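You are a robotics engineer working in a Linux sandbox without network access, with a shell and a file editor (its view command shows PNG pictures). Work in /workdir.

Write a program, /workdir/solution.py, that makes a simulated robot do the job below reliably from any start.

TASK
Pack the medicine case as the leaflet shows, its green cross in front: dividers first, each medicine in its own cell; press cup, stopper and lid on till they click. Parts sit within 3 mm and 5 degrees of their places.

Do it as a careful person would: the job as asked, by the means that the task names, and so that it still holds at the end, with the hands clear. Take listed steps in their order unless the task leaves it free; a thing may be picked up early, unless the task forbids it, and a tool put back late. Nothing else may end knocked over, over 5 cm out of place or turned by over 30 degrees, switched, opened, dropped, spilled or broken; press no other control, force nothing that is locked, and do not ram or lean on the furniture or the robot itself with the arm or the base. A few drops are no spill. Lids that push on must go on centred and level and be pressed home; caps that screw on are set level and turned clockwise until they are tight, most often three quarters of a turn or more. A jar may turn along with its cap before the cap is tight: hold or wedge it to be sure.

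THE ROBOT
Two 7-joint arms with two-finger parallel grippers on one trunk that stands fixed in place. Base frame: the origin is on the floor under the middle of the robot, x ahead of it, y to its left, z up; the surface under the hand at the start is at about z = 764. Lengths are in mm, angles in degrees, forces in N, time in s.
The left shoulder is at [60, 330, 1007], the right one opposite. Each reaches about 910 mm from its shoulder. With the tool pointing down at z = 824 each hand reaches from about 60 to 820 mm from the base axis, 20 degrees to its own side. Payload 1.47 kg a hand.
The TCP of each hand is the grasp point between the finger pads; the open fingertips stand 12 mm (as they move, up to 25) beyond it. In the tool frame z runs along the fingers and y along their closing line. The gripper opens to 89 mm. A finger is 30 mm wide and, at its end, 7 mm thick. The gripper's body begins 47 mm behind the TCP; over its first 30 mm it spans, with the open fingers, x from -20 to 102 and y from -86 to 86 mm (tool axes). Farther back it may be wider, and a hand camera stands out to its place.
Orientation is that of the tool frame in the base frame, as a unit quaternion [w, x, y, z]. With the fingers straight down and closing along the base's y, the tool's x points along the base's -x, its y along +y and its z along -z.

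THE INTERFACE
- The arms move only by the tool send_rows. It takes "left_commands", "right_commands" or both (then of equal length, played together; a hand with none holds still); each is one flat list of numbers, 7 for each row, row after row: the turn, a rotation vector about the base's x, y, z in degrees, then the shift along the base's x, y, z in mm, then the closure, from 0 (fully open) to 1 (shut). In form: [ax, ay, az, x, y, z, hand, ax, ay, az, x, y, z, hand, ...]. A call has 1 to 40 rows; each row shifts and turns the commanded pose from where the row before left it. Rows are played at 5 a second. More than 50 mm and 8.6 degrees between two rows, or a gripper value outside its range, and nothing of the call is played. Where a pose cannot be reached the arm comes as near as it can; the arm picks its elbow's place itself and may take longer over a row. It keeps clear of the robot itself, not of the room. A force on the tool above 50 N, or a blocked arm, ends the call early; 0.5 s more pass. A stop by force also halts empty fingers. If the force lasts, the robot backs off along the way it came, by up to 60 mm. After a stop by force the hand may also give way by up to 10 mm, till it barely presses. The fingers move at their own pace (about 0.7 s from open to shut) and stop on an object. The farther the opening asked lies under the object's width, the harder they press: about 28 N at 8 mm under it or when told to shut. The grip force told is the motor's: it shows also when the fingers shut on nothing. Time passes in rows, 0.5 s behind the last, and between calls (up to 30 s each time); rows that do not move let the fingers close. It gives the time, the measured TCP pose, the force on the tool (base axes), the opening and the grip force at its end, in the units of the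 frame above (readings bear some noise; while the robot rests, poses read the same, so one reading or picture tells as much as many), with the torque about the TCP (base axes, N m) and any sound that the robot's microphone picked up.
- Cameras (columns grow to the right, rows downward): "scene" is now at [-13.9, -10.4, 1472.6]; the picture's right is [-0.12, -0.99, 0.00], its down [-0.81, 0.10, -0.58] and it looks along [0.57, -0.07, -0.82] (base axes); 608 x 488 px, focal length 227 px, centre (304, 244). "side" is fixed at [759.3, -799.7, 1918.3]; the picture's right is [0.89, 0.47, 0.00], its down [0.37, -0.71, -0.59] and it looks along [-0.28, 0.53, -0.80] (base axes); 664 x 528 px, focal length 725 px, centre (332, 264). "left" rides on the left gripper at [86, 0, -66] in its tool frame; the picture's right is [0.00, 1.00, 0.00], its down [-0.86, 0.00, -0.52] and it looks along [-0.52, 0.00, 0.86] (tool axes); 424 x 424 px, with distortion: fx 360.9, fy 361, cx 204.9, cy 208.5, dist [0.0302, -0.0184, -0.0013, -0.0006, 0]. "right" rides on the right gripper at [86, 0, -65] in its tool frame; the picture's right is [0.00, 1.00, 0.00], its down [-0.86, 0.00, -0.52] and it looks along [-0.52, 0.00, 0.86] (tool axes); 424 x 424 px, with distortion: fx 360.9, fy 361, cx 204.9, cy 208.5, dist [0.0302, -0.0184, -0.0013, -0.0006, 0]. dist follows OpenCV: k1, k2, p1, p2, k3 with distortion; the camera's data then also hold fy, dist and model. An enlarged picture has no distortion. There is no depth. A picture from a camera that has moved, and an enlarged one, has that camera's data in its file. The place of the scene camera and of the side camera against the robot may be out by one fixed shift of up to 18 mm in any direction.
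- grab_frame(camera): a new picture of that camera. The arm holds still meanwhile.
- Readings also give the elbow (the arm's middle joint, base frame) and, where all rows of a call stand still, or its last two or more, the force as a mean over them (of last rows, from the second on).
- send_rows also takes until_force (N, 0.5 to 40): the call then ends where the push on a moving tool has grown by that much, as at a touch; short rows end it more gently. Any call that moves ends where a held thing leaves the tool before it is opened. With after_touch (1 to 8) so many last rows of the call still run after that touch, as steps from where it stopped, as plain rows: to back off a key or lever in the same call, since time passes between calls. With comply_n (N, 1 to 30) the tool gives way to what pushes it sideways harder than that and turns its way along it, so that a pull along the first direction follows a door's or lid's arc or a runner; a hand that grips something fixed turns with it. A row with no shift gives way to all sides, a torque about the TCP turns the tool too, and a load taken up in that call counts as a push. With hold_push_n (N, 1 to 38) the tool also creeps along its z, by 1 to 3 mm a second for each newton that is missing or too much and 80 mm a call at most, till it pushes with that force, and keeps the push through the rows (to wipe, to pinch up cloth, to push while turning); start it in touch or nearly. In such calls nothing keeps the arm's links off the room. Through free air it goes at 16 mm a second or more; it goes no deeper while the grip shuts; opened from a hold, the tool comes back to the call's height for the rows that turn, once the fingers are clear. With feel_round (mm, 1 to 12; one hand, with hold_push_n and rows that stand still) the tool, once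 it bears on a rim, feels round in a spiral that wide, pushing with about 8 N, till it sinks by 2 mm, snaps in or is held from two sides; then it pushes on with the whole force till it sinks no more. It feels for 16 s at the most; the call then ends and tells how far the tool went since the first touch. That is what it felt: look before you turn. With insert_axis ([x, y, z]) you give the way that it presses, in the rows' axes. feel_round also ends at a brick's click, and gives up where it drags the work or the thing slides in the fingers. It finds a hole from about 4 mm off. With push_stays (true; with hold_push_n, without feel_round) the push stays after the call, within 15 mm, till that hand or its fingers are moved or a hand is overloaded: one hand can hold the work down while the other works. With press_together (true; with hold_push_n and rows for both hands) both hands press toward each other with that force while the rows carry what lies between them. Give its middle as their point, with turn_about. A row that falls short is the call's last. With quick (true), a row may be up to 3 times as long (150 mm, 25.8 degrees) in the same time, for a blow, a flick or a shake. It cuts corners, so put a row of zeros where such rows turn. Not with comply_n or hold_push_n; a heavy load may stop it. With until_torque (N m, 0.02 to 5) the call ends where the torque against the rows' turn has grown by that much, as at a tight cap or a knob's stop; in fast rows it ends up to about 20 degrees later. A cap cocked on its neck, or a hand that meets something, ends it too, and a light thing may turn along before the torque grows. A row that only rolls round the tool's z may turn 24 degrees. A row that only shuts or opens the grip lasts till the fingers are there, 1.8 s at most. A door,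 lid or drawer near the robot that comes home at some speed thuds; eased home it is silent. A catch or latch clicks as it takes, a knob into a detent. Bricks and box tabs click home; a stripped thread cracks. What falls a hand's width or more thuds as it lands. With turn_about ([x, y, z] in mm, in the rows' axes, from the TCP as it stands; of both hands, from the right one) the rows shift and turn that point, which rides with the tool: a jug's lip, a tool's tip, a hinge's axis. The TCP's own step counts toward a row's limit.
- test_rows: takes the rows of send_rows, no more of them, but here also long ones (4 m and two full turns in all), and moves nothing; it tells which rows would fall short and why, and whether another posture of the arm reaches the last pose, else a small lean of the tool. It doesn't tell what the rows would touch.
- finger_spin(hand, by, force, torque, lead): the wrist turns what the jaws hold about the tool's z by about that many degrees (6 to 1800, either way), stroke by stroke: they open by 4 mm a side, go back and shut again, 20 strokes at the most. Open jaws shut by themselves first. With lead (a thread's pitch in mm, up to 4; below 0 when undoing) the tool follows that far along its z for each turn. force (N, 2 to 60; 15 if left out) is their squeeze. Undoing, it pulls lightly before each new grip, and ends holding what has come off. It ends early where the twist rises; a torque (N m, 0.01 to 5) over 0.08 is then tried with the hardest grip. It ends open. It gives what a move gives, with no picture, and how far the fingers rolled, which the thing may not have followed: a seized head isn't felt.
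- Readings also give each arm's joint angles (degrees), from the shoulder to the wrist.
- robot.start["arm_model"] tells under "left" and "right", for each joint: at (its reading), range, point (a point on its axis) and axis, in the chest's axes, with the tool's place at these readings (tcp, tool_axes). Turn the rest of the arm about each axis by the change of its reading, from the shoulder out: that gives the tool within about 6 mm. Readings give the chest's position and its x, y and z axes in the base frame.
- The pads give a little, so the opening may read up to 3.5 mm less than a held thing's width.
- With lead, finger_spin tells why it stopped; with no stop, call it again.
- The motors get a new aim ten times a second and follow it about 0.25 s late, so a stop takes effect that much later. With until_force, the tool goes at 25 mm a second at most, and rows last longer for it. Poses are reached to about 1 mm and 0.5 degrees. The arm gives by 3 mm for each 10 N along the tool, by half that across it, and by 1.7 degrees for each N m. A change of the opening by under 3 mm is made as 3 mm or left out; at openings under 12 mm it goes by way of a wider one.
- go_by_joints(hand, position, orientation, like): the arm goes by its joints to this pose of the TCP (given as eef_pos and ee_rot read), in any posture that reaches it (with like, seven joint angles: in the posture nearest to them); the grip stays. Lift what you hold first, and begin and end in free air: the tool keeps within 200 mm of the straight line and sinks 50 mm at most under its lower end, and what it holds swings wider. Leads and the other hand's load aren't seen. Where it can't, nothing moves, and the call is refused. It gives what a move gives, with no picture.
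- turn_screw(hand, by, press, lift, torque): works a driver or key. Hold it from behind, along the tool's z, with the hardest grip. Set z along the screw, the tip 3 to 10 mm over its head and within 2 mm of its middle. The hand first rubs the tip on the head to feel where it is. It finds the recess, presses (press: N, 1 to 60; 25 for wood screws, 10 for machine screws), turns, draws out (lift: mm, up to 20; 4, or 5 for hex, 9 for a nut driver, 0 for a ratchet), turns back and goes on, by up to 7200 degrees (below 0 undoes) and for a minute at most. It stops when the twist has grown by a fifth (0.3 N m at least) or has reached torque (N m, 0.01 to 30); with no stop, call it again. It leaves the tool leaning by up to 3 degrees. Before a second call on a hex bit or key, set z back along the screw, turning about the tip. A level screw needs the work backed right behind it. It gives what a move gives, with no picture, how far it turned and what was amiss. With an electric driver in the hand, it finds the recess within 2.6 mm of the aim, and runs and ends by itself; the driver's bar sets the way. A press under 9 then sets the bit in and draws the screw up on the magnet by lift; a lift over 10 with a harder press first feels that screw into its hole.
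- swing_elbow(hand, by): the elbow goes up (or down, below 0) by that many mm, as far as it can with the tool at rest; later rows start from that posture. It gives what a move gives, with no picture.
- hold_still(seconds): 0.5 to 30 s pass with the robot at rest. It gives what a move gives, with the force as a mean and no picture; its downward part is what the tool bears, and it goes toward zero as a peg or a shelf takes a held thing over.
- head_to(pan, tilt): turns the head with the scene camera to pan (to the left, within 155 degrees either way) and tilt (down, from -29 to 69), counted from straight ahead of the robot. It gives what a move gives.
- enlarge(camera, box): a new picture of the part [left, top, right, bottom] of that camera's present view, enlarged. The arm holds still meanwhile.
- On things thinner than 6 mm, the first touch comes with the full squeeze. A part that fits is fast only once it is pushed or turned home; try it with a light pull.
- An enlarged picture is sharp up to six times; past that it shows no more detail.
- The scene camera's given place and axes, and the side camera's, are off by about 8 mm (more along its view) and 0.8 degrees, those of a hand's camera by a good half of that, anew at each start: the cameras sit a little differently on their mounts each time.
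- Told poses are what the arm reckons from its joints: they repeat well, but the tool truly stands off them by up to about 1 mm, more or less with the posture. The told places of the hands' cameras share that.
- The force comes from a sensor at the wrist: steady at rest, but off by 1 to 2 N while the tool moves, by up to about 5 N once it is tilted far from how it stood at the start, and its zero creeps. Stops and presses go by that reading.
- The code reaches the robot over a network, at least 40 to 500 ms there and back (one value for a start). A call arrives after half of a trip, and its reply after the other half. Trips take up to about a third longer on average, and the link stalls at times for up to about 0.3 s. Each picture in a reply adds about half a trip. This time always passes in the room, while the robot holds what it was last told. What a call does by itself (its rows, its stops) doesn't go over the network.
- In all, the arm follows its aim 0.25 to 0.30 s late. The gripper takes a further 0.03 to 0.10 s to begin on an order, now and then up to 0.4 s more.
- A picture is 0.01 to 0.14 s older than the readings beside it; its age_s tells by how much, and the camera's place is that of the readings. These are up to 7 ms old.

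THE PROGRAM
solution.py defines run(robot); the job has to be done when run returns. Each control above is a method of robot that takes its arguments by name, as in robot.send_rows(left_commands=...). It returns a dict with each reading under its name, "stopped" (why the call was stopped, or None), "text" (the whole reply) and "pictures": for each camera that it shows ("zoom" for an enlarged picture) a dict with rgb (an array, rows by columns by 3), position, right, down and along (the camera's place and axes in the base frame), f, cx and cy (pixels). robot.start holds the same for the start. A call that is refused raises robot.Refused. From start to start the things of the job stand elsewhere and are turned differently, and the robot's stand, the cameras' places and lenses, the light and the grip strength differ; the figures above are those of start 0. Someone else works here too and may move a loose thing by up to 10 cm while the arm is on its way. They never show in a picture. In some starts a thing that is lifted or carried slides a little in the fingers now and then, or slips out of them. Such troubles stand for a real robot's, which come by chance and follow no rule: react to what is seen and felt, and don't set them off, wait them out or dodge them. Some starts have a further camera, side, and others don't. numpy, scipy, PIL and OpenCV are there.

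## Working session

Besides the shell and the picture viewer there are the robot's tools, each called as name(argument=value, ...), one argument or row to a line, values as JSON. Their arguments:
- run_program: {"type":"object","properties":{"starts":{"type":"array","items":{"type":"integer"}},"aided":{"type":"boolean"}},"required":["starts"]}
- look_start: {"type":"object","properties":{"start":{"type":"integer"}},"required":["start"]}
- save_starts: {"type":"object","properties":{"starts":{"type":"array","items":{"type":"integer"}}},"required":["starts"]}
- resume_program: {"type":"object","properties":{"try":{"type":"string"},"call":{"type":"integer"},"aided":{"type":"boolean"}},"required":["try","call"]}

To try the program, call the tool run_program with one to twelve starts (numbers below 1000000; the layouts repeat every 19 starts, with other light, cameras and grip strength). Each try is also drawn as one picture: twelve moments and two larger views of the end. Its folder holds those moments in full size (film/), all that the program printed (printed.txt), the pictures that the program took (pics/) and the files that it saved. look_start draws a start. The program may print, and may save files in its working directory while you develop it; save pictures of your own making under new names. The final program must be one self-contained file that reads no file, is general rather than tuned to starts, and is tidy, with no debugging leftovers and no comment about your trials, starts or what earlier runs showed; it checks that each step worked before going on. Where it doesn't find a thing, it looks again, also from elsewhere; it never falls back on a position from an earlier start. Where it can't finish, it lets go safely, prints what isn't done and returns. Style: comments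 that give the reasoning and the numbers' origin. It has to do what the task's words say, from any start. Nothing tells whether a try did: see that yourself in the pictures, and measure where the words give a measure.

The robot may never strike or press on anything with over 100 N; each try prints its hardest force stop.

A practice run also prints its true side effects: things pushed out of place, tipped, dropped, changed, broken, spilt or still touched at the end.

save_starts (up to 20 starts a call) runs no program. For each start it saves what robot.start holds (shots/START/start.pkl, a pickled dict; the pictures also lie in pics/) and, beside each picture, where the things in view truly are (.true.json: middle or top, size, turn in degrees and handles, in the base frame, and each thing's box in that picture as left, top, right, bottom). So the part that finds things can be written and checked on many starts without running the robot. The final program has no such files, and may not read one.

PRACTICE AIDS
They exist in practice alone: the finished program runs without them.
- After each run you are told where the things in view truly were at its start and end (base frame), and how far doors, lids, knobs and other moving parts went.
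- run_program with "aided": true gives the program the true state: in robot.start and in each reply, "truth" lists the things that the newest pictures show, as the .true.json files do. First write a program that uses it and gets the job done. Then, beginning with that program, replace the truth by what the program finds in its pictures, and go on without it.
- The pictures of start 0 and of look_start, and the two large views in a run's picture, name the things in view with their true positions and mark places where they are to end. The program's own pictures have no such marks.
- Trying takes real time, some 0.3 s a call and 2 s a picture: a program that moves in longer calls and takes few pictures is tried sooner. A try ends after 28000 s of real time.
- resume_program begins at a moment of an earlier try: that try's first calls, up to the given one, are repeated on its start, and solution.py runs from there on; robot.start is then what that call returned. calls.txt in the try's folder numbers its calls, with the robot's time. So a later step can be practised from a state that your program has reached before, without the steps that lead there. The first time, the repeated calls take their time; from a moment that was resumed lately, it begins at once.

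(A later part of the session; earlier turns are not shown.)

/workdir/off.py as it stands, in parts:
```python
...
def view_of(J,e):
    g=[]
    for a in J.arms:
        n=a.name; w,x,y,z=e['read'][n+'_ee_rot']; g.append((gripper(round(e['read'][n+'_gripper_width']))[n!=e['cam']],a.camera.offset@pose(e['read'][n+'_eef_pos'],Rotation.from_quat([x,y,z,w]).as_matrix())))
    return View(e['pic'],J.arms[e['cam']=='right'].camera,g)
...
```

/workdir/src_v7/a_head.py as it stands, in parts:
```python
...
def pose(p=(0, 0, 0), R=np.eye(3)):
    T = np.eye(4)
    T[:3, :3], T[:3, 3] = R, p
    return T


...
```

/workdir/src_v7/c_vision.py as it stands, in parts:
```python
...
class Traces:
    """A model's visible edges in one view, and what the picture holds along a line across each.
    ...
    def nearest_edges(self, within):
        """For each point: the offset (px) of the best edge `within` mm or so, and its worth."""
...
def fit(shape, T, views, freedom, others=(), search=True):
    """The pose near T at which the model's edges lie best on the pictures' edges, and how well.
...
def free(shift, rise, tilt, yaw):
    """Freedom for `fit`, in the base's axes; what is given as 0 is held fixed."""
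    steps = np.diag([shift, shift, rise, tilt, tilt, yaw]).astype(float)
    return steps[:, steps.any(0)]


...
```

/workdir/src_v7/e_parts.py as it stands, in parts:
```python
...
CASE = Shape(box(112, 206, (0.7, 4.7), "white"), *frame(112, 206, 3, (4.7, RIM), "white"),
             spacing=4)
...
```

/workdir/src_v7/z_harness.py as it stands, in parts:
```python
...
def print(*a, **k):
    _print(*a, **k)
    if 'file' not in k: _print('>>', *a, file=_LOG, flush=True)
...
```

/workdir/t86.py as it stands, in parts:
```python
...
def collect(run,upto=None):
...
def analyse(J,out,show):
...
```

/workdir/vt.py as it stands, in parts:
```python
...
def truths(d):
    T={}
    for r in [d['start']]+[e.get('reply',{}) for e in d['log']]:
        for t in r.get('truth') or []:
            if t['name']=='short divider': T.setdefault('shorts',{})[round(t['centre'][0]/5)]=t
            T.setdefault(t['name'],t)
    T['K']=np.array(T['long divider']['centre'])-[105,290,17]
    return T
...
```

```bash
cd /workdir; export OMP_NUM_THREADS=1; cat > t87.py <<'EOF'
src=open('/workdir/t86.py').read().split('for run in sys.argv')[0]; exec(src)
for run in sys.argv[1:]:
    J,out=collect(run); print(run); analyse(J,out,0); sys.stdout.flush()
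    cal=[]
    for a in J.arms:
        poses=[]
        for e in J.pics:
            if e['cam']==a.name and e['i']<=[s for s in J.d['snaps'] if s['tag'].startswith('calib')][-1]['i']:
                v=view_of(J,e); T,q=fit(CASE,pose(truths(J.d)['K']),[v],free(4,4,1,1)); t=Traces(v,CASE,T,(),1); o,w=t.nearest_edges(0.4)
                cal.append(dict(arm=a.name,told=v.told,f=v.f,c=v.centre,loc=t.local,px=t.pixels+o[:,None]*t.normals,nr=t.normals,w=np.sqrt(w)*0.7,q=np.array(e['read'][a.name+'_joint angles']),e=q))
    pickle.dump(dict(start={k:v for k,v in J.d['start'].items() if k!='pictures'},out=out,cal=cal,K=truths(J.d)['K']),open('/tmp/cal_%s.pkl'%run.split('/')[1],'wb'))
EOF
(python3 t87.py runs/025_start147 runs/025_start148 runs/022_start12[5-9] > /tmp/o1.txt 2>&1 &) ; python3 t87.py runs/022_start13[0-6] > /tmp/o2.txt 2>&1; sleep 20; cat /tmp/o1.txt /tmp/o2.txt | cut -c1-170
```

```text
runs/025_start147
left 63 seat   rms 0.88 max 4.27 [-1.88 -3.02  7.93 -0.75  0.51  0.17] [-0.5  -0.14  5.87] 
left 63 joints rms 0.26 max 0.79 [-1.74  2.82  3.13  0.02  0.41  0.01] [ 1.27 -0.06  0.36] [-0.1   0.09  0.23 -0.25 -0.1   0.44 -0.05]
right 17 seat   rms 0.29 max 0.98 [-1.16  0.01 -0.65  0.33 -0.01 -0.31] [1.02 0.3  1.03] 
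right 17 joints rms 0.19 max 0.48 [-1.   -0.37 -0.52  0.26 -0.05 -0.24] [0.55 0.55 0.26] [-0.13 -0.02  0.12 -0.1  -0.06  0.08 -0.03]
runs/025_start148
left 25 seat   rms 0.17 max 0.64 [0.48 2.24 0.56 0.01 0.34 0.  ] [-0.61 -0.5   0.3 ] 
left 25 joints rms 0.17 max 0.65 [ 0.57  2.12  0.62 -0.01  0.31  0.05] [-0.61 -0.5   0.61] [-0.05  0.03  0.05 -0.01 -0.01 -0.01  0.05]
right 16 seat   rms 0.30 max 1.19 [ 3.49 -1.08 -2.46  0.33  0.23  0.14] [-0.93 -0.78 -0.63] 
right 16 joints rms 0.19 max 0.67 [ 4.09 -0.82 -2.7   0.38  0.11  0.13] [ 0.06 -0.43  0.4 ] [-0.03  0.04  0.01  0.11  0.04  0.02  0.05]
runs/022_start125
left 28 seat   rms 0.19 max 0.50 [ 0.35  1.73 -5.85 -0.   -0.51  0.2 ] [-0.31  0.89  0.75] 
left 28 joints rms 0.18 max 0.43 [ 0.41  1.95 -5.89  0.04 -0.51  0.17] [-0.32  0.67  0.65] [-0.   -0.03 -0.04  0.03  0.01 -0.01 -0.09]
right 24 seat   rms 0.15 max 0.33 [1.42 2.38 2.05 0.25 0.14 0.01] [-0.72  1.12 -0.61] 
right 24 joints rms 0.12 max 0.38 [ 1.35  2.31  2.26  0.25  0.14 -0.01] [-0.86  0.96 -1.03] [-0.02 -0.11  0.01  0.02  0.03 -0.01 -0.02]
runs/022_start126
left 21 seat   rms 0.33 max 0.94 [-1.29  2.74 -1.06  0.07 -0.16  0.29] [-1.23  0.69  3.39] 
left 21 joints rms 0.21 max 0.37 [-1.55  4.63 -2.7   0.32 -0.1   0.27] [-1.5  -0.54  0.57] [-0.21 -0.06  0.12 -0.1  -0.04  0.19 -0.12]
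right 23 seat   rms 0.25 max 0.54 [-1.2   1.53  2.25 -0.12 -0.11  0.06] [-1.35  0.55 -0.97] 
right 23 joints rms 0.15 max 0.51 [-0.23  2.12  2.35 -0.02 -0.26  0.09] [-0.3   0.24 -0.21] [ 0.03 -0.01  0.04  0.11 -0.02 -0.    0.03]
runs/022_start127
left 25 seat   rms 0.22 max 0.79 [ 1.26  1.82  0.26  0.02  0.3  -0.36] [-1.53  0.99  0.88] 
left 25 joints rms 0.18 max 0.58 [ 1.75  1.75  0.15  0.    0.18 -0.26] [-1.69  0.39  0.47] [-0.09 -0.1   0.02  0.08  0.01 -0.03  0.06]
right 23 seat   rms 0.19 max 0.56 [-1.62 -3.02 -5.86  0.15  0.26 -0.38] [-1.45  0.19 -0.36] 
right 23 joints rms 0.17 max 0.64 [-1.52 -2.96 -6.1   0.14  0.23 -0.28] [-1.27  0.47 -0.25] [-0.01  0.07  0.01 -0.03 -0.04  0.04 -0.07]
runs/022_start128
left 22 seat   rms 0.31 max 0.82 [ 2.48 -7.82 -2.03  0.35 -0.54  0.13] [-0.22  1.63  0.86] 
left 22 joints rms 0.25 max 0.51 [ 2.97 -7.14 -2.28  0.46 -0.59  0.23] [-0.5   0.81  0.35] [-0.05 -0.02 -0.08 -0.01  0.08  0.03 -0.08]
right 11 seat   rms 0.53 max 1.08 [ 7.5  -1.32 -3.69  0.49  0.26 -0.29] [ 1.33  1.43 -0.27] 
right 11 joints rms 0.10 max 0.21 [ 5.49 -0.82 -3.47  0.61  0.56 -0.34] [-0.67  1.04 -0.07] [ 0.05  0.19 -0.21 -0.22  0.2  -0.11 -0.12]
runs/022_start129
left 25 seat   rms 0.27 max 0.66 [-1.9   4.8   0.49  0.23  0.16 -0.03] [0.77 1.47 0.27] 
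left 25 joints rms 0.22 max 0.49 [-1.84  5.38  0.08  0.31  0.13 -0.01] [0.82 0.91 0.68] [-0.04  0.13  0.01 -0.08 -0.05  0.04  0.04]
right 15 seat   rms 0.28 max 0.70 [-0.47  1.11  0.29 -0.15  0.61  0.19] [ 0.35 -0.14 -1.22] 
right 15 joints rms 0.16 max 0.34 [ 0.02  1.4   0.28 -0.07  0.5   0.15] [1.06 0.34 0.32] [-0.21  0.02  0.16  0.17  0.05 -0.06  0.  ]
runs/022_start130
left 27 seat   rms 0.35 max 0.79 [ 5.4   4.82 -2.01  0.25  0.09 -0.24] [1.37 0.4  1.04] 
left 27 joints rms 0.23 max 0.79 [ 6.15  5.45 -2.05  0.35 -0.03 -0.14] [-0.07  0.26  0.43] [-0.03  0.14 -0.03 -0.23 -0.    0.01  0.04]
right 17 seat   rms 0.28 max 0.58 [-1.08 -1.65 -9.86 -0.27 -0.5   0.14] [ 0.73  0.18 -0.43] 
right 17 joints rms 0.26 max 0.61 [-1.18 -1.68 -9.72 -0.26 -0.46  0.15] [0.62 0.01 0.61] [-0.06  0.08  0.08  0.01 -0.04 -0.08  0.05]
runs/022_start131
left 32 seat   rms 0.29 max 0.82 [-0.12  0.79 -2.23 -0.66 -0.4   0.21] [ 0.01 -0.95  1.06] 
left 32 joints rms 0.27 max 0.67 [-0.23  0.76 -2.07 -0.67 -0.38  0.18] [ 0.15 -0.64 -0.56] [-0.03 -0.33  0.05  0.14  0.03  0.   -0.03]
right 34 seat   rms 0.60 max 3.95 [-3.64  1.87 -9.21  0.38 -0.44  0.03] [ 0.27 -0.77 -0.23] 
right 34 joints rms 0.48 max 3.29 [-4.24  1.7  -9.06  0.35 -0.33 -0.05] [ 0.19 -0.59  0.12] [-0.17  0.01  0.11  0.03  0.06 -0.04  0.  ]
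runs/022_start132
left 29 seat   rms 0.28 max 0.69 [-1.26  0.77  0.09 -0.09  0.5  -0.14] [-0.67 -0.1   0.52] 
left 29 joints rms 0.18 max 0.51 [-0.25  1.27  0.44  0.05  0.31 -0.01] [-0.75  0.41  1.36] [-0.11  0.06  0.09 -0.01  0.09 -0.07  0.05]
right 26 seat   rms 0.20 max 0.76 [-0.09  2.86  2.52 -0.44 -0.42  0.18] [-0.18  0.51 -1.13] 
right 26 joints rms 0.17 max 0.71 [-0.26  2.83  2.58 -0.44 -0.37  0.09] [-0.32  0.17 -0.67] [-0.03  0.08  0.05 -0.04  0.03 -0.02  0.09]
runs/022_start133
left 18 seat   rms 0.27 max 0.68 [ 0.89  5.43 -5.12  0.37  0.19 -0.23] [-1.21  0.73  0.72] 
left 18 joints rms 0.24 max 0.59 [ 0.77  5.31 -5.49  0.32  0.18 -0.09] [-0.94 -0.14  1.15] [-0.14  0.12  0.09 -0.02 -0.02  0.05  0.1 ]
right 35 seat   rms 0.31 max 0.64 [-4.76  0.9  -4.4  -0.33 -0.12 -0.39] [-1.03 -0.15 -0.58] 
right 35 joints rms 0.24 max 0.52 [-4.58  1.42 -4.83 -0.25 -0.17 -0.33] [-0.8   0.14 -0.72] [ 0.07  0.08 -0.11 -0.06 -0.    0.08 -0.09]
runs/022_start134
left 30 seat   rms 0.24 max 0.94 [-2.34 -5.18 -5.43  0.18 -0.01 -0.57] [-0.69  0.5   0.73] 
left 30 joints rms 0.22 max 0.82 [-2.24 -5.19 -5.17  0.2  -0.04 -0.37] [-1.3  -0.36  0.48] [-0.1  -0.06 -0.01  0.03 -0.01 -0.01  0.1 ]
right 16 seat   rms 0.26 max 0.64 [ 5.4   0.36 -2.99  0.15  0.13 -0.01] [-0.18  0.31 -0.25] 
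right 16 joints rms 0.12 max 0.27 [ 5.08  0.34 -2.71  0.15  0.18  0.1 ] [-0.66 -0.01  0.08] [ 0.06  0.09  0.   -0.1  -0.04 -0.02  0.  ]
runs/022_start135
left 24 seat   rms 0.30 max 0.96 [ -1.45   2.79 -12.04   0.64  -0.41   0.4 ] [-0.89  1.21  0.96] 
left 24 joints rms 0.24 max 0.61 [ -0.78   2.81 -11.93   0.66  -0.49   0.43] [-1.56  0.01  0.87] [-0.2  -0.01  0.04  0.    0.03  0.01 -0.15]
right 17 seat   rms 0.33 max 0.98 [ 1.29 -2.69  1.32 -0.41  0.44  0.12] [-1.59  0.94 -1.18] 
right 17 joints rms 0.26 max 0.75 [ 1.77 -2.6   1.48 -0.37  0.41  0.2 ] [-1.07  0.82 -0.86] [ 0.24 -0.13 -0.17  0.22 -0.04 -0.12  0.05]
runs/022_start136
left 22 seat   rms 0.27 max 0.65 [ -0.73  -2.98 -12.66   0.12  -0.41  -0.32] [ 0.23 -0.58  0.04] 
left 22 joints rms 0.20 max 0.49 [ -0.38  -3.81 -11.82   0.02  -0.47  -0.3 ] [-0.57 -1.02  0.47] [-0.06  0.01 -0.   -0.03 -0.01 -0.06  0.  ]
right 20 seat   rms 0.21 max 0.56 [-1.45  1.18 -0.12 -0.15 -0.47 -0.03] [ 0.33 -0.45 -0.64] 
right 20 joints rms 0.13 max 0.45 [-1.44  0.88  0.14 -0.2  -0.46 -0.02] [-0.16 -0.73 -0.13] [-0.01  0.07  0.02 -0.07 -0.03 -0.05  0.04]
```

```bash
cd /workdir && ls && wc -l src/*.py && cat build.sh final.py && cat src/a_head.py src/b_shapes.py
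```

```text
__pycache__
build.sh
collect.py
devlib.py
dv.py
ed.py
final.py
log.txt
off.py
pics
rec.py
replay.py
runs
sheet.py
shots
solution.py
src
src_v1
src_v2
src_v3
src_v4
src_v5
src_v6
src_v7
start0
t1.py
t10.py
t11.py
t12.py
t13.py
t14.py
t15.py
t16.py
t17.py
t18.py
t19.py
t2.py
t20.py
t21.py
t3.py
t30.py
t31.py
t32.py
t33.py
t34.py
t35.py
t36.py
t37.py
t38.py
t39.py
t39_0.pkl
t39_1.pkl
t39b.py
t4.py
t40.py
t41.py
t41_0.pkl
t41_1.pkl
t41b.py
t42.py
t43.py
t44.py
t45.py
t46.py
t47.py
t48.py
t49.py
t5.py
t50.py
t51.py
t52.py
t53.py
t54.py
t55.py
t56.py
t57.pkl
t57.py
t58.py
t59.py
t6.py
t60.py
t61.py
t62.py
t63.py
t64.py
t65.py
t66.py
t67.py
t68.py
t7.py
t70.py
t71.py
t72.py
t73.py
t74.py
t75.py
t76.py
t77.py
t78.py
t79.py
t8.py
t80.py
t81.py
t82.py
t83.py
t84.py
t85.py
t86.py
t87.py
t9.py
tr.py
v
vt.py
    82 src/a_head.py
   168 src/b_shapes.py
   269 src/c_vision.py
   238 src/d_arm.py
   180 src/e_parts.py
   239 src/f_find.py
   511 src/g_cell.py
   684 src/h_job.py
    38 src/z_chaos.py
     8 src/z_div.py
    43 src/z_drag.py
    56 src/z_harness.py
  2516 total
#!/bin/sh
cd /workdir && cat src/[a-h]_*.py src/z_harness.py "$@" > solution.py && python3 -m py_compile solution.py && wc -l solution.py
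# builds the tidy solution.py: the sources without their development notes
import ast, glob, re, sys
src=''.join(open(f).read() for f in sorted(glob.glob('/workdir/src/[a-h]_*.py')))
lines=src.split('\n'); drop=set()
for n in ast.walk(ast.parse(src)):
    if isinstance(n,ast.Expr) and isinstance(n.value,ast.Call) and getattr(n.value.func,'attr','')=='note': drop|=set(range(n.lineno-1,n.end_lineno))
    if isinstance(n,ast.FunctionDef) and n.name=='note': drop|=set(range(n.lineno-2,n.end_lineno))
out='\n'.join(l for i,l in enumerate(lines) if i not in drop)
assert 'note(' not in out
compile(out,'solution.py','exec'); open(sys.argv[1] if len(sys.argv)>1 else '/workdir/solution.py','w').write(out)
print(out.count('\n'),'lines')
"""Packs the medicine case: dividers, back row, stopper and cup, front row, lid.

Every part has a small solid model. A part is found by its colour, and measured by fitting the
model's edges to pictures from the hand cameras, which are first calibrated on the case itself.
Each part is measured where it stands, again in the fingers just above its place, and once more
after it is let go; whatever is not as it should be is picked up and placed anew.

Lengths are in mm, angles in degrees, forces in N. A pose is a 4 x 4 matrix.
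"""
import collections
import contextlib
import functools
import itertools
import math

import cv2
import numpy as np
from scipy.optimize import least_squares
from scipy.spatial import ConvexHull
from scipy.spatial.transform import Rotation

X, Y, Z = np.eye(3)


class Trouble(Exception):
    """A step did not go as it should; the caller looks at the scene again and decides."""


# ------------------------------------------------------------------------------------ poses

def unit(v):
    return v / np.maximum(np.linalg.norm(v, axis=-1, keepdims=True), 1e-9)


def turn(axis, degrees):
    return Rotation.from_rotvec(np.asarray(axis, float) * degrees, degrees=True).as_matrix()


def turn_vector(R):
    return Rotation.from_matrix(R).as_rotvec(degrees=True)


def angle_between(a, b):
    return math.degrees(math.acos(np.clip(unit(a) @ unit(b), -1, 1)))


def pose(p=(0, 0, 0), R=np.eye(3)):
    T = np.eye(4)
    T[:3, :3], T[:3, 3] = R, p
    return T


def inverse(T):
    return pose(-T[:3, :3].T @ T[:3, 3], T[:3, :3].T)


def apply(T, points):
    return np.asarray(points, float) @ T[:3, :3].T + T[:3, 3]


def shifted(T, by):
    return pose(T[:3, 3] + by, T[:3, :3])


def nudged(T, step):
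    """T shifted by step[:3] and turned about its own origin by step[3:], in the base's axes."""
    return pose(T[:3, 3] + step[:3], turn(step[3:], 1) @ T[:3, :3])


def difference(T, start):
    """The step for which nudged(start, step) is T."""
    return np.r_[T[:3, 3] - start[:3, 3], turn_vector(T[:3, :3] @ start[:3, :3].T)]


def heading(v):
    return math.degrees(math.atan2(v[1], v[0]))


def pointing_down(yaw, lean=0.0):
    """Tool axes with the camera on the side `yaw` and the fingers leaning toward that side."""
    return turn(Z, yaw) @ turn(Y, -lean) @ np.diag([1.0, -1.0, -1.0])


# ----------------------------------------------------------------------------- solid models

class Solid:
    """The convex hull of some points, kept as planes (normal, offset) and as edge samples."""

    def __init__(self, points, colour=None):
        self.points, self.colour = np.array(points, float), colour
        self.hull = ConvexHull(self.points)
        self.planes = np.unique(self.hull.equations.round(5), axis=0)
        self.low, self.high = self.points.min(0), self.points.max(0)
        self.middle = (self.low + self.high) / 2
        self.radius = np.linalg.norm(self.points - self.middle, axis=1).max()

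    def distance(self, points):
        """Distance from the surface, below 0 inside; on the safe side near corners."""
        return (points @ self.planes[:, :3].T + self.planes[:, 3]).max(-1)

    def hides(self, eye, points, shrink):
        """Whether the solid, made smaller by `shrink`, lies between the eye and each point."""
        at_eye = self.planes[:, :3] @ eye + self.planes[:, 3] + shrink
        slope = (points - eye) @ self.planes[:, :3].T
        crossing = -at_eye / np.where(np.abs(slope) < 1e-9, 1e-9, slope)
        enters = np.where(slope < 0, crossing, 0).max(1)
        leaves = np.where(slope >= 0, crossing, 1).min(1)
        return np.maximum(enters, 0) < np.minimum(leaves, 1)

    def edge_samples(self, spacing):
        """Rows of (point, direction, normal of one face, normal of the other)."""
        normals, rows = self.hull.equations[:, :3], []
        for face, (corners, others) in enumerate(zip(self.hull.simplices, self.hull.neighbors)):
            for k, other in enumerate(others):
                if other > face and normals[face] @ normals[other] < 0.9999:
                    a, b = self.points[np.delete(corners, k)]
                    count = max(1, round(np.linalg.norm(b - a) / spacing))
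                    rows += [np.r_[a + (b - a) * (i + 0.5) / count, unit(b - a),
                                   normals[face], normals[other]] for i in range(count)]
        return np.array(rows).reshape(-1, 4, 3)

    def surface(self, spacing):
        """Points all over the surface, about `spacing` apart, the corners among them."""
        points = []
        for a, b, c in self.points[self.hull.simplices]:
            n = math.ceil(np.linalg.norm([a - b, b - c, c - a], axis=1).max() / spacing)
            points += [(i * a + j * b + (n - i - j) * c) / n
                       for i in range(n + 1) for j in range(n + 1 - i)]
        points = np.vstack([self.points, points])
        return points[np.unique(np.rint(points / spacing * 1.2), axis=0, return_index=True)[1]]


class Pipe(Solid):
    """A solid of revolution that is open at its top (`up` = 1) or foot (-1): one more edge."""

    def __init__(self, solid, bore, up):
        super().__init__(solid.points, solid.colour)
        self.bore, self.up = bore, up * Z

    def edge_samples(self, spacing):
        count = round(2 * math.pi * self.bore / spacing)
        around = np.linspace(0, 2 * math.pi, count, endpoint=False)
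        mouth = self.up * (self.points @ self.up).max()
        rim = [[mouth + self.bore * r, np.cross(Z, r), self.up, unit(self.up - 0.6 * r)]
               for r in np.c_[np.cos(around), np.sin(around), 0 * around]]
        return np.vstack([super().edge_samples(spacing), rim])


def box(x, y, z, colour=None):
    """A box; each extent is a (from, to) pair, or a size about zero."""
    spans = [s if isinstance(s, tuple) else (-s / 2, s / 2) for s in (x, y, z)]
    return Solid(list(itertools.product(*spans)), colour)


def bevelled(x, y, z, bevel, colour):
    """A box as above, with its edges bevelled."""
    plain = box(x, y, z)
    inward = bevel * np.sign(plain.middle - plain.points)
    return Solid(np.vstack([plain.points + inward * (1 - axis) for axis in (X, Y, Z)]), colour)


def frame(length_x, length_y, wall, z, colour):
    """The four walls of a rectangle with these outer lengths."""
    x, y = length_x / 2, length_y / 2
    return [box((-x, wall - x), length_y, z, colour), box((x - wall, x), length_y, z, colour),
            box(length_x - 2 * wall, (-y, wall - y), z, colour),
            box(length_x - 2 * wall, (y - wall, y), z, colour)]


def lathe(colour, *profile, sides=40):
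    """A solid of revolution about z, from its (radius, height) points."""
    around = np.arange(sides) * 2 * math.pi / sides
    points = [(r * math.cos(a), r * math.sin(a), z) for r, z in profile for a in around]
    return Solid(points, colour)


def plate(*outline):
    """A piece of a divider, 3 mm thick in the y-z plane, from its (y, z) corners."""
    return Solid([(x, y, z) for y, z in outline for x in (-1.5, 1.5)], "teal")


class Shape:
    """A part's model: convex solids, with the origin under the middle of its foot."""

    def __init__(self, *solids, spacing=2.5):
        self.solids, self.spacing = solids, spacing
        self.points = np.vstack([s.points for s in solids])
        self.middle = (self.points.min(0) + self.points.max(0)) / 2
        self.radius = np.linalg.norm(self.points - self.middle, axis=1).max()

    def surface(self):
        return np.vstack([s.surface(8) for s in self.solids])

    def samples(self):
        """The solids' edge samples, and the colour that goes with each."""
        samples = [s.edge_samples(self.spacing) for s in self.solids]
        colours = np.concatenate([[s.colour] * len(e) for s, e in zip(self.solids, samples)])
        samples = np.vstack(samples)
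        # Where two solids meet flush there is no edge to see: of the four quarters round a
        # square edge, an even number is then filled.
        p, _, a, b = samples.transpose(1, 0, 2)
        filled = sum(self.distance(p + 0.2 * (i * a + j * b)) < 0 for i in (-1, 1) for j in (-1, 1))
        real = (np.abs((a * b).sum(1)) > 0.1) | (filled % 2 == 1)
        return samples[real], colours[real]

    def distance(self, points):
        return np.min([s.distance(points) for s in self.solids], axis=0)

    def edges(self, eye):
        """Creases and outlines that face the eye: point, direction, way out, outline's colour."""
        samples, colours = self.samples
        p, along, a, b = samples.transpose(1, 0, 2)
        sight = unit(eye - p)
        faces_a, faces_b = (a * sight).sum(1) > 0, (b * sight).sum(1) > 0
        outline = faces_a != faces_b
        keep = outline | (faces_a & faces_b & ((a * b).sum(1) < 0.9))   # creases over 25 degrees
        return p[keep], along[keep], unit(a + b)[keep], np.where(outline, colours, None)[keep]


# A thing is a pair (shape, pose).

def hidden(eye, points, things, shrink):
    """Which of the points lie behind one of the things, each made smaller by `shrink`."""
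    behind = np.zeros(len(points), bool)
    for shape, T in things:
        start, local = apply(inverse(T), eye), apply(inverse(T), points)
        sight = unit(local - start)
        for solid in shape.solids:
            to_middle = solid.middle - start
            near = to_middle @ to_middle - (sight @ to_middle) ** 2 < (solid.radius + 3) ** 2
            near &= ~behind
            if near.any():
                behind[near] = solid.hides(start, local[near], shrink)
    return behind


def clearance(points, things, enough):
    """The least distance of the points from the things, or `enough` if it is more."""
    low, high = points.min(0), points.max(0)
    for shape, T in things:
        middle = apply(T, shape.middle)
        if np.linalg.norm(middle - np.clip(middle, low, high)) < shape.radius + enough:
            local = apply(inverse(T), points)
            for solid in shape.solids:
                near = local[((local > solid.low - enough) & (local < solid.high + enough)).all(1)]
                if len(near):
                    enough = min(enough, solid.distance(near).min())
    return enough
```

```bash
cd /workdir && cat src/c_vision.py
```

```text
# ------------------------------------------------------------------------------------ seeing

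# Middle and spread of the hue, least and most saturation and most brightness of the parts'
# colours, measured against the case's white. The wood has hue 25 to 31 and saturation under 0.52.
COLOURS = {"brown": (12, 13, 0.3, 2, 0.45), "orange": (23, 11, 0.64, 2, 9),
           "yellow": (46, 9, 0.55, 2, 9), "green": (114, 22, 0.25, 2, 9),
           "teal": (162, 24, 0.25, 2, 9), "blue": (219, 15, 0.3, 2, 9),
           "purple": (276, 24, 0.25, 2, 9), "pink": (341, 17, 0.27, 0.54, 9),
           "red": (1, 11, 0.53, 2, 9)}


class Camera:
    """What is learnt about one camera: its seat on its mount, its carrier's error, its white."""

    def __init__(self, name):
        self.name, self.seat, self.offset = name, np.eye(4), np.eye(4)
        self.white = np.float32([200, 195, 185])        # warm white, until the case has been seen


class View:
    """One undistorted picture with its camera's pose, and the (shape, pose) of the grippers."""

    def __init__(self, picture, camera, grippers=()):
        self.camera, self.grippers = camera, list(grippers)
        self.error = np.eye(4)      # of the arm in this posture, if the picture shows it
        self.rgb = picture["rgb"].astype(np.float32)
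        axes = np.array([picture["right"], picture["down"], picture["along"]]).T
        self.told = pose(picture["position"], Rotation.from_matrix(axes).as_matrix())
        self.f, self.centre = picture["f"], np.array([picture["cx"], picture["cy"]]) - 0.5
        self.size = np.array(self.rgb.shape[1::-1])
        # In logarithms an edge is as strong in shade as in light; the 14 keeps dark grain down.
        self.log = cv2.GaussianBlur(np.log(self.rgb + 14), (0, 0), 0.8)
        self.masks = {}

    @property
    def pose(self):
        return self.error @ self.camera.offset @ self.told @ self.camera.seat

    @property
    def eye(self):
        return self.pose[:3, 3]

    def project(self, points, camera_pose=None):
        q = apply(inverse(self.pose if camera_pose is None else camera_pose), points)
        return self.centre + self.f * q[..., :2] / np.maximum(q[..., 2:], 1)

    def on_level(self, pixels, z):
        """Where the rays through these pixels meet the height z."""
        pixels = np.asarray(pixels, float)
        rays = np.c_[(pixels - self.centre) / self.f, np.ones(len(pixels))] @ self.pose[:3, :3].T
        return self.eye + rays * (z - self.eye[2]) / np.minimum(rays[:, 2:], -0.01)

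    def pixels_per_mm(self, point):
        return self.f / max(apply(inverse(self.pose), point)[2], 1)

    def contains(self, pixels, border=0):
        return ((pixels >= border) & (pixels <= self.size - 1 - border)).all(-1)

    def mask(self, colour):
        """From 0 to 1 for each pixel: how surely it has this colour."""
        if colour not in self.masks:
            rgb = cv2.GaussianBlur(self.rgb + 1, (0, 0), 1.0) / self.camera.white
            hue, saturation, value = cv2.split(cv2.cvtColor(rgb, cv2.COLOR_RGB2HSV))
            if colour == "white":       # the tablecloth is pale too, but 8 % short of green
                pinkness = (rgb[..., 0] + rgb[..., 2]) / 2 / rgb[..., 1] - 1
                tests = [(0.04 - np.abs(pinkness)) / 0.025, (0.22 - saturation) / 0.06,
                         (value - 0.35) / 0.1]
            else:
                middle, spread, dull, vivid, brightest = COLOURS[colour]
                tests = [(spread - np.abs((hue - middle + 180) % 360 - 180)) / 4,
                         (saturation - dull) / 0.08, (vivid - saturation) / 0.08,
                         (brightest - value) / 0.08, (value - 0.1) / 0.05]
            self.masks[colour] = np.clip(0.5 + np.min(tests, axis=0), 0, 1)
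        return self.masks[colour]

    def silhouette(self, things):
        image = np.zeros(self.rgb.shape[:2], np.uint8)
        for shape, T in things:
            paint(image, self.project, shape, T)
        return image


def paint(image, project, shape, T):
    for solid in shape.solids:
        corners = np.clip(project(apply(T, solid.points)), -9000, 9000)
        cv2.fillConvexPoly(image, cv2.convexHull((corners * 8).astype(np.int32)), 1, shift=3)


def sample(image, pixels):
    pixels = pixels.astype(np.float32)
    return cv2.remap(image, pixels[..., 0], pixels[..., 1], cv2.INTER_LINEAR,
                     borderMode=cv2.BORDER_REPLICATE)


def smooth_rows(rows, sigma):
    return cv2.GaussianBlur(rows, (2 * math.ceil(3 * sigma) + 1, 1), sigma,
                            borderType=cv2.BORDER_REPLICATE)


class Traces:
    """A model's visible edges in one view, and what the picture holds along a line across each.

    `strength[i, k]` tells how much the picture looks like an edge at `offsets[k]` pixels from the
    i-th edge point; `slopes[i]` how far that point moves across its edge as the pose is nudged.
    """

    def __init__(self, view, shape, T, others, reach):
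        self.view, self.scale = view, view.pixels_per_mm(apply(T, shape.middle))
        local, along, outward, colours = shape.edges(apply(inverse(T), view.eye))
        points = apply(T, local)
        pixels = view.project(points)
        tangents = view.project(apply(T, local + along)) - pixels
        keep = view.contains(pixels, 3) & (np.linalg.norm(tangents, axis=1) > 0.15 * self.scale)
        keep[keep] = ~hidden(view.eye, points[keep], [(shape, T)], 0.25)
        keep[keep] = ~hidden(view.eye, points[keep], list(others) + view.grippers, -0.7)
        self.local, self.points, self.pixels = local[keep], points[keep], pixels[keep]
        self.count, self.colours = int(keep.sum()), colours[keep]
        if not self.count:
            return
        tangents = unit(tangents[keep])
        normals = tangents[:, ::-1] * [1, -1]
        out = view.project(self.points + outward[keep] @ T[:3, :3].T) - self.pixels
        self.normals = normals * np.where((normals * out).sum(1) < 0, -1, 1)[:, None]
        self.half = int(reach * self.scale) + 6
        self.offsets = np.arange(-self.half, self.half + 1)
        self.line = self.pixels[:, None] + self.offsets[:, None] * self.normals[:, None]
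        span = float(np.clip(0.5 * self.scale, 0.8, 2.5))    # averaging along the edge, for grain
        profile = sum(sample(view.log, self.line + k * span * tangents[:, None])
                      for k in (-1, 0, 1)) / 3
        self.gradient = np.linalg.norm(np.gradient(profile, axis=1), axis=2)
        # Wood grain and shading are soft slopes: only what stands out from its flanks counts.
        crisp = self.gradient - cv2.erode(self.gradient, np.ones((1, 7), np.uint8))
        self.strength = (crisp / (crisp + 0.03)).astype(np.float32)
        about = apply(T, shape.middle)
        moves = [np.broadcast_to(axis, self.points.shape) for axis in (X, Y, Z)]
        moves += [np.cross(axis, self.points - about) * math.pi / 180 for axis in (X, Y, Z)]
        self.slopes = np.array([((view.project(self.points + 0.1 * m) - self.pixels)
                                 * self.normals).sum(1) * 10 for m in moves]).T

    def colour_steps(self, width):
        """High where the part's colour lies just inside an outline and not just outside it."""
        steps = np.zeros_like(self.strength)
        width = max(2, round(width * self.scale))
        kernel = np.r_[np.ones(width), 0, -np.ones(width)].astype(np.float32)[None] / width
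        for colour in set(self.colours) - {None}:
            rows = self.colours == colour
            steps[rows] = cv2.filter2D(sample(self.view.mask(colour), self.line[rows]), -1, kernel,
                                       borderType=cv2.BORDER_REPLICATE)
        return steps

    def nearest_edges(self, within):
        """For each point: the offset (px) of the best edge `within` mm or so, and its worth."""
        g = self.gradient
        peaks = np.zeros(g.shape, bool)
        peaks[:, 1:-1] = (g[:, 1:-1] >= g[:, :-2]) & (g[:, 1:-1] > g[:, 2:])
        nearness = np.exp(-0.5 * (self.offsets / max(within * self.scale, 0.9)) ** 2)
        worth = peaks * self.strength * nearness
        rows, k = np.arange(self.count), np.clip(worth.argmax(1), 1, len(self.offsets) - 2)
        left, top, right = g[rows, k - 1], g[rows, k], g[rows, k + 1]       # a parabola's peak
        fraction = np.clip((right - left) / (2 * (2 * top - left - right) + 1e-9), -0.5, 0.5)
        return self.offsets[k] + fraction, worth[rows, k]


def moved(shape, T, step):
    """T shifted by step[:3] and turned by step[3:] about the shape's middle."""
    about = apply(T, shape.middle)
    return nudged(pose(about), step) @ pose(-about) @ T


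def fit(shape, T, views, freedom, others=(), search=True):
    """The pose near T at which the model's edges lie best on the pictures' edges, and how well.

    The columns of `freedom` (6 x n) are the steps by which T may be wrong. They are searched at
    random, ever more narrowly, for the best sum of edge and colour evidence; least squares on the
    nearest edges then finishes. The quality is the mean edge strength at the model's edges.
    """
    random, start = np.random.default_rng(0), T
    to_free = np.linalg.pinv(freedom)
    shifts, turns = np.linalg.norm(freedom.reshape(2, 3, -1), axis=1)
    span = shifts + turns * shape.radius / 80       # a degree moves an edge by about radius / 80
    widest = span.max()

    def traces(reach):
        found = [Traces(view, shape, T, others, reach) for view in views]
        return [t for t in found if t.count > 5]

    def drift():
        return to_free @ np.r_[apply(T, shape.middle) - apply(start, shape.middle),
                               difference(T, start)[3:]]

    reach = widest
    while search and reach > 0.9:
        seen = traces(1.6 * reach)
        if not seen:
            return T, 0.0
        best, spread = np.zeros(len(span)), np.minimum(1, reach / span)
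        for narrowing in (1, 0.5, 0.25):
            blur = max(reach * narrowing / 7, 0.2)
            tries = best + random.uniform(-1, 1, (700, len(span))) * spread * narrowing
            tries[0] = best
            score = -0.01 * ((tries + drift()) ** 2).sum(1)
            for t in seen:
                rows = np.arange(0, t.count, 1 + t.count // 220)
                width = max(blur * t.scale, 0.6)
                edges = cv2.dilate(t.strength, np.ones((1, 2 * int(width) + 1), np.uint8))
                evidence = smooth_rows(edges, width) + t.colour_steps(4 * blur)
                k = np.rint(tries @ (t.slopes[rows] @ freedom).T).astype(int) + t.half
                score += evidence[rows, np.clip(k, 0, 2 * t.half)].mean(1) / len(seen)
            best = tries[score.argmax()]
        T = moved(shape, T, freedom @ best)
        reach *= 0.45
    for within in (0.9, 0.6, 0.4, 0.3):
        seen = traces(3 * within)
        if not seen:
            return T, 0.0
        A, b = [np.eye(len(span))], [-drift()]
        for t in seen:
            offset, worth = t.nearest_edges(within)
            weight = np.sqrt(worth) / max(0.4 * t.scale, 0.7)
            A.append(t.slopes @ freedom * weight[:, None])
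            b.append(offset * weight)
        best = np.linalg.lstsq(np.vstack(A), np.concatenate(b), rcond=None)[0]
        T = moved(shape, T, freedom @ best)
    seen = traces(1)
    worth = [t.nearest_edges(0.4)[1] for t in seen]
    return T, float(np.concatenate(worth).mean()) if seen else 0.0


def free(shift, rise, tilt, yaw):
    """Freedom for `fit`, in the base's axes; what is given as 0 is held fixed."""
    steps = np.diag([shift, shift, rise, tilt, tilt, yaw]).astype(float)
    return steps[:, steps.any(0)]


def calibrate(shape, views, poses):
    """Sets the cameras' seats and offsets from views of one fixed thing, and returns its pose.

    `poses` are the fits in the single views, which disagree as long as the seats are wrong. The
    unknowns are scaled by how wrong each may be, after the interface: a seat by 4 mm and 0.5
    degrees, an arm by 1 mm, each told pose by a little more; the thing stands level.
    """
    cameras, seen = list(dict.fromkeys(view.camera for view in views)), []
    for view, T in zip(views, poses):
        t = Traces(view, shape, T, (), 1)
        offset, worth = t.nearest_edges(0.4)
        pixels = t.pixels + offset[:, None] * t.normals
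        seen.append((t.local, pixels, t.normals, np.sqrt(worth) * 0.7))
    scale = np.array([[30, 30, 30, 0.1, 0.1, 3]]
                     + [[4, 4, 4, 0.5, 0.5, 0.5], [1, 1, 1, 0, 0, 0]] * len(cameras)
                     + [[0.4, 0.4, 0.4, 0.1, 0.1, 0.1]] * len(views))
    start = pose(np.mean([T[:3, 3] for T in poses], axis=0), turn(Z, heading(poses[0][:3, 0])))

    def adopt(unknowns):
        steps = iter(unknowns.reshape(-1, 6) * scale)
        T = nudged(start, next(steps))
        for camera in cameras:
            camera.seat = nudged(np.eye(4), next(steps))
            camera.offset = nudged(np.eye(4), next(steps))
        return T, steps

    def misfit(unknowns):
        (T, errors), rows = adopt(unknowns), [unknowns]
        for view, error, (local, pixels, normals, weight) in zip(views, errors, seen):
            expected = view.project(apply(T, local), nudged(view.pose, error))
            rows.append(((expected - pixels) * normals).sum(1) * weight)
        return np.concatenate(rows)

    return adopt(least_squares(misfit, np.zeros(scale.size)).x)[0]
```

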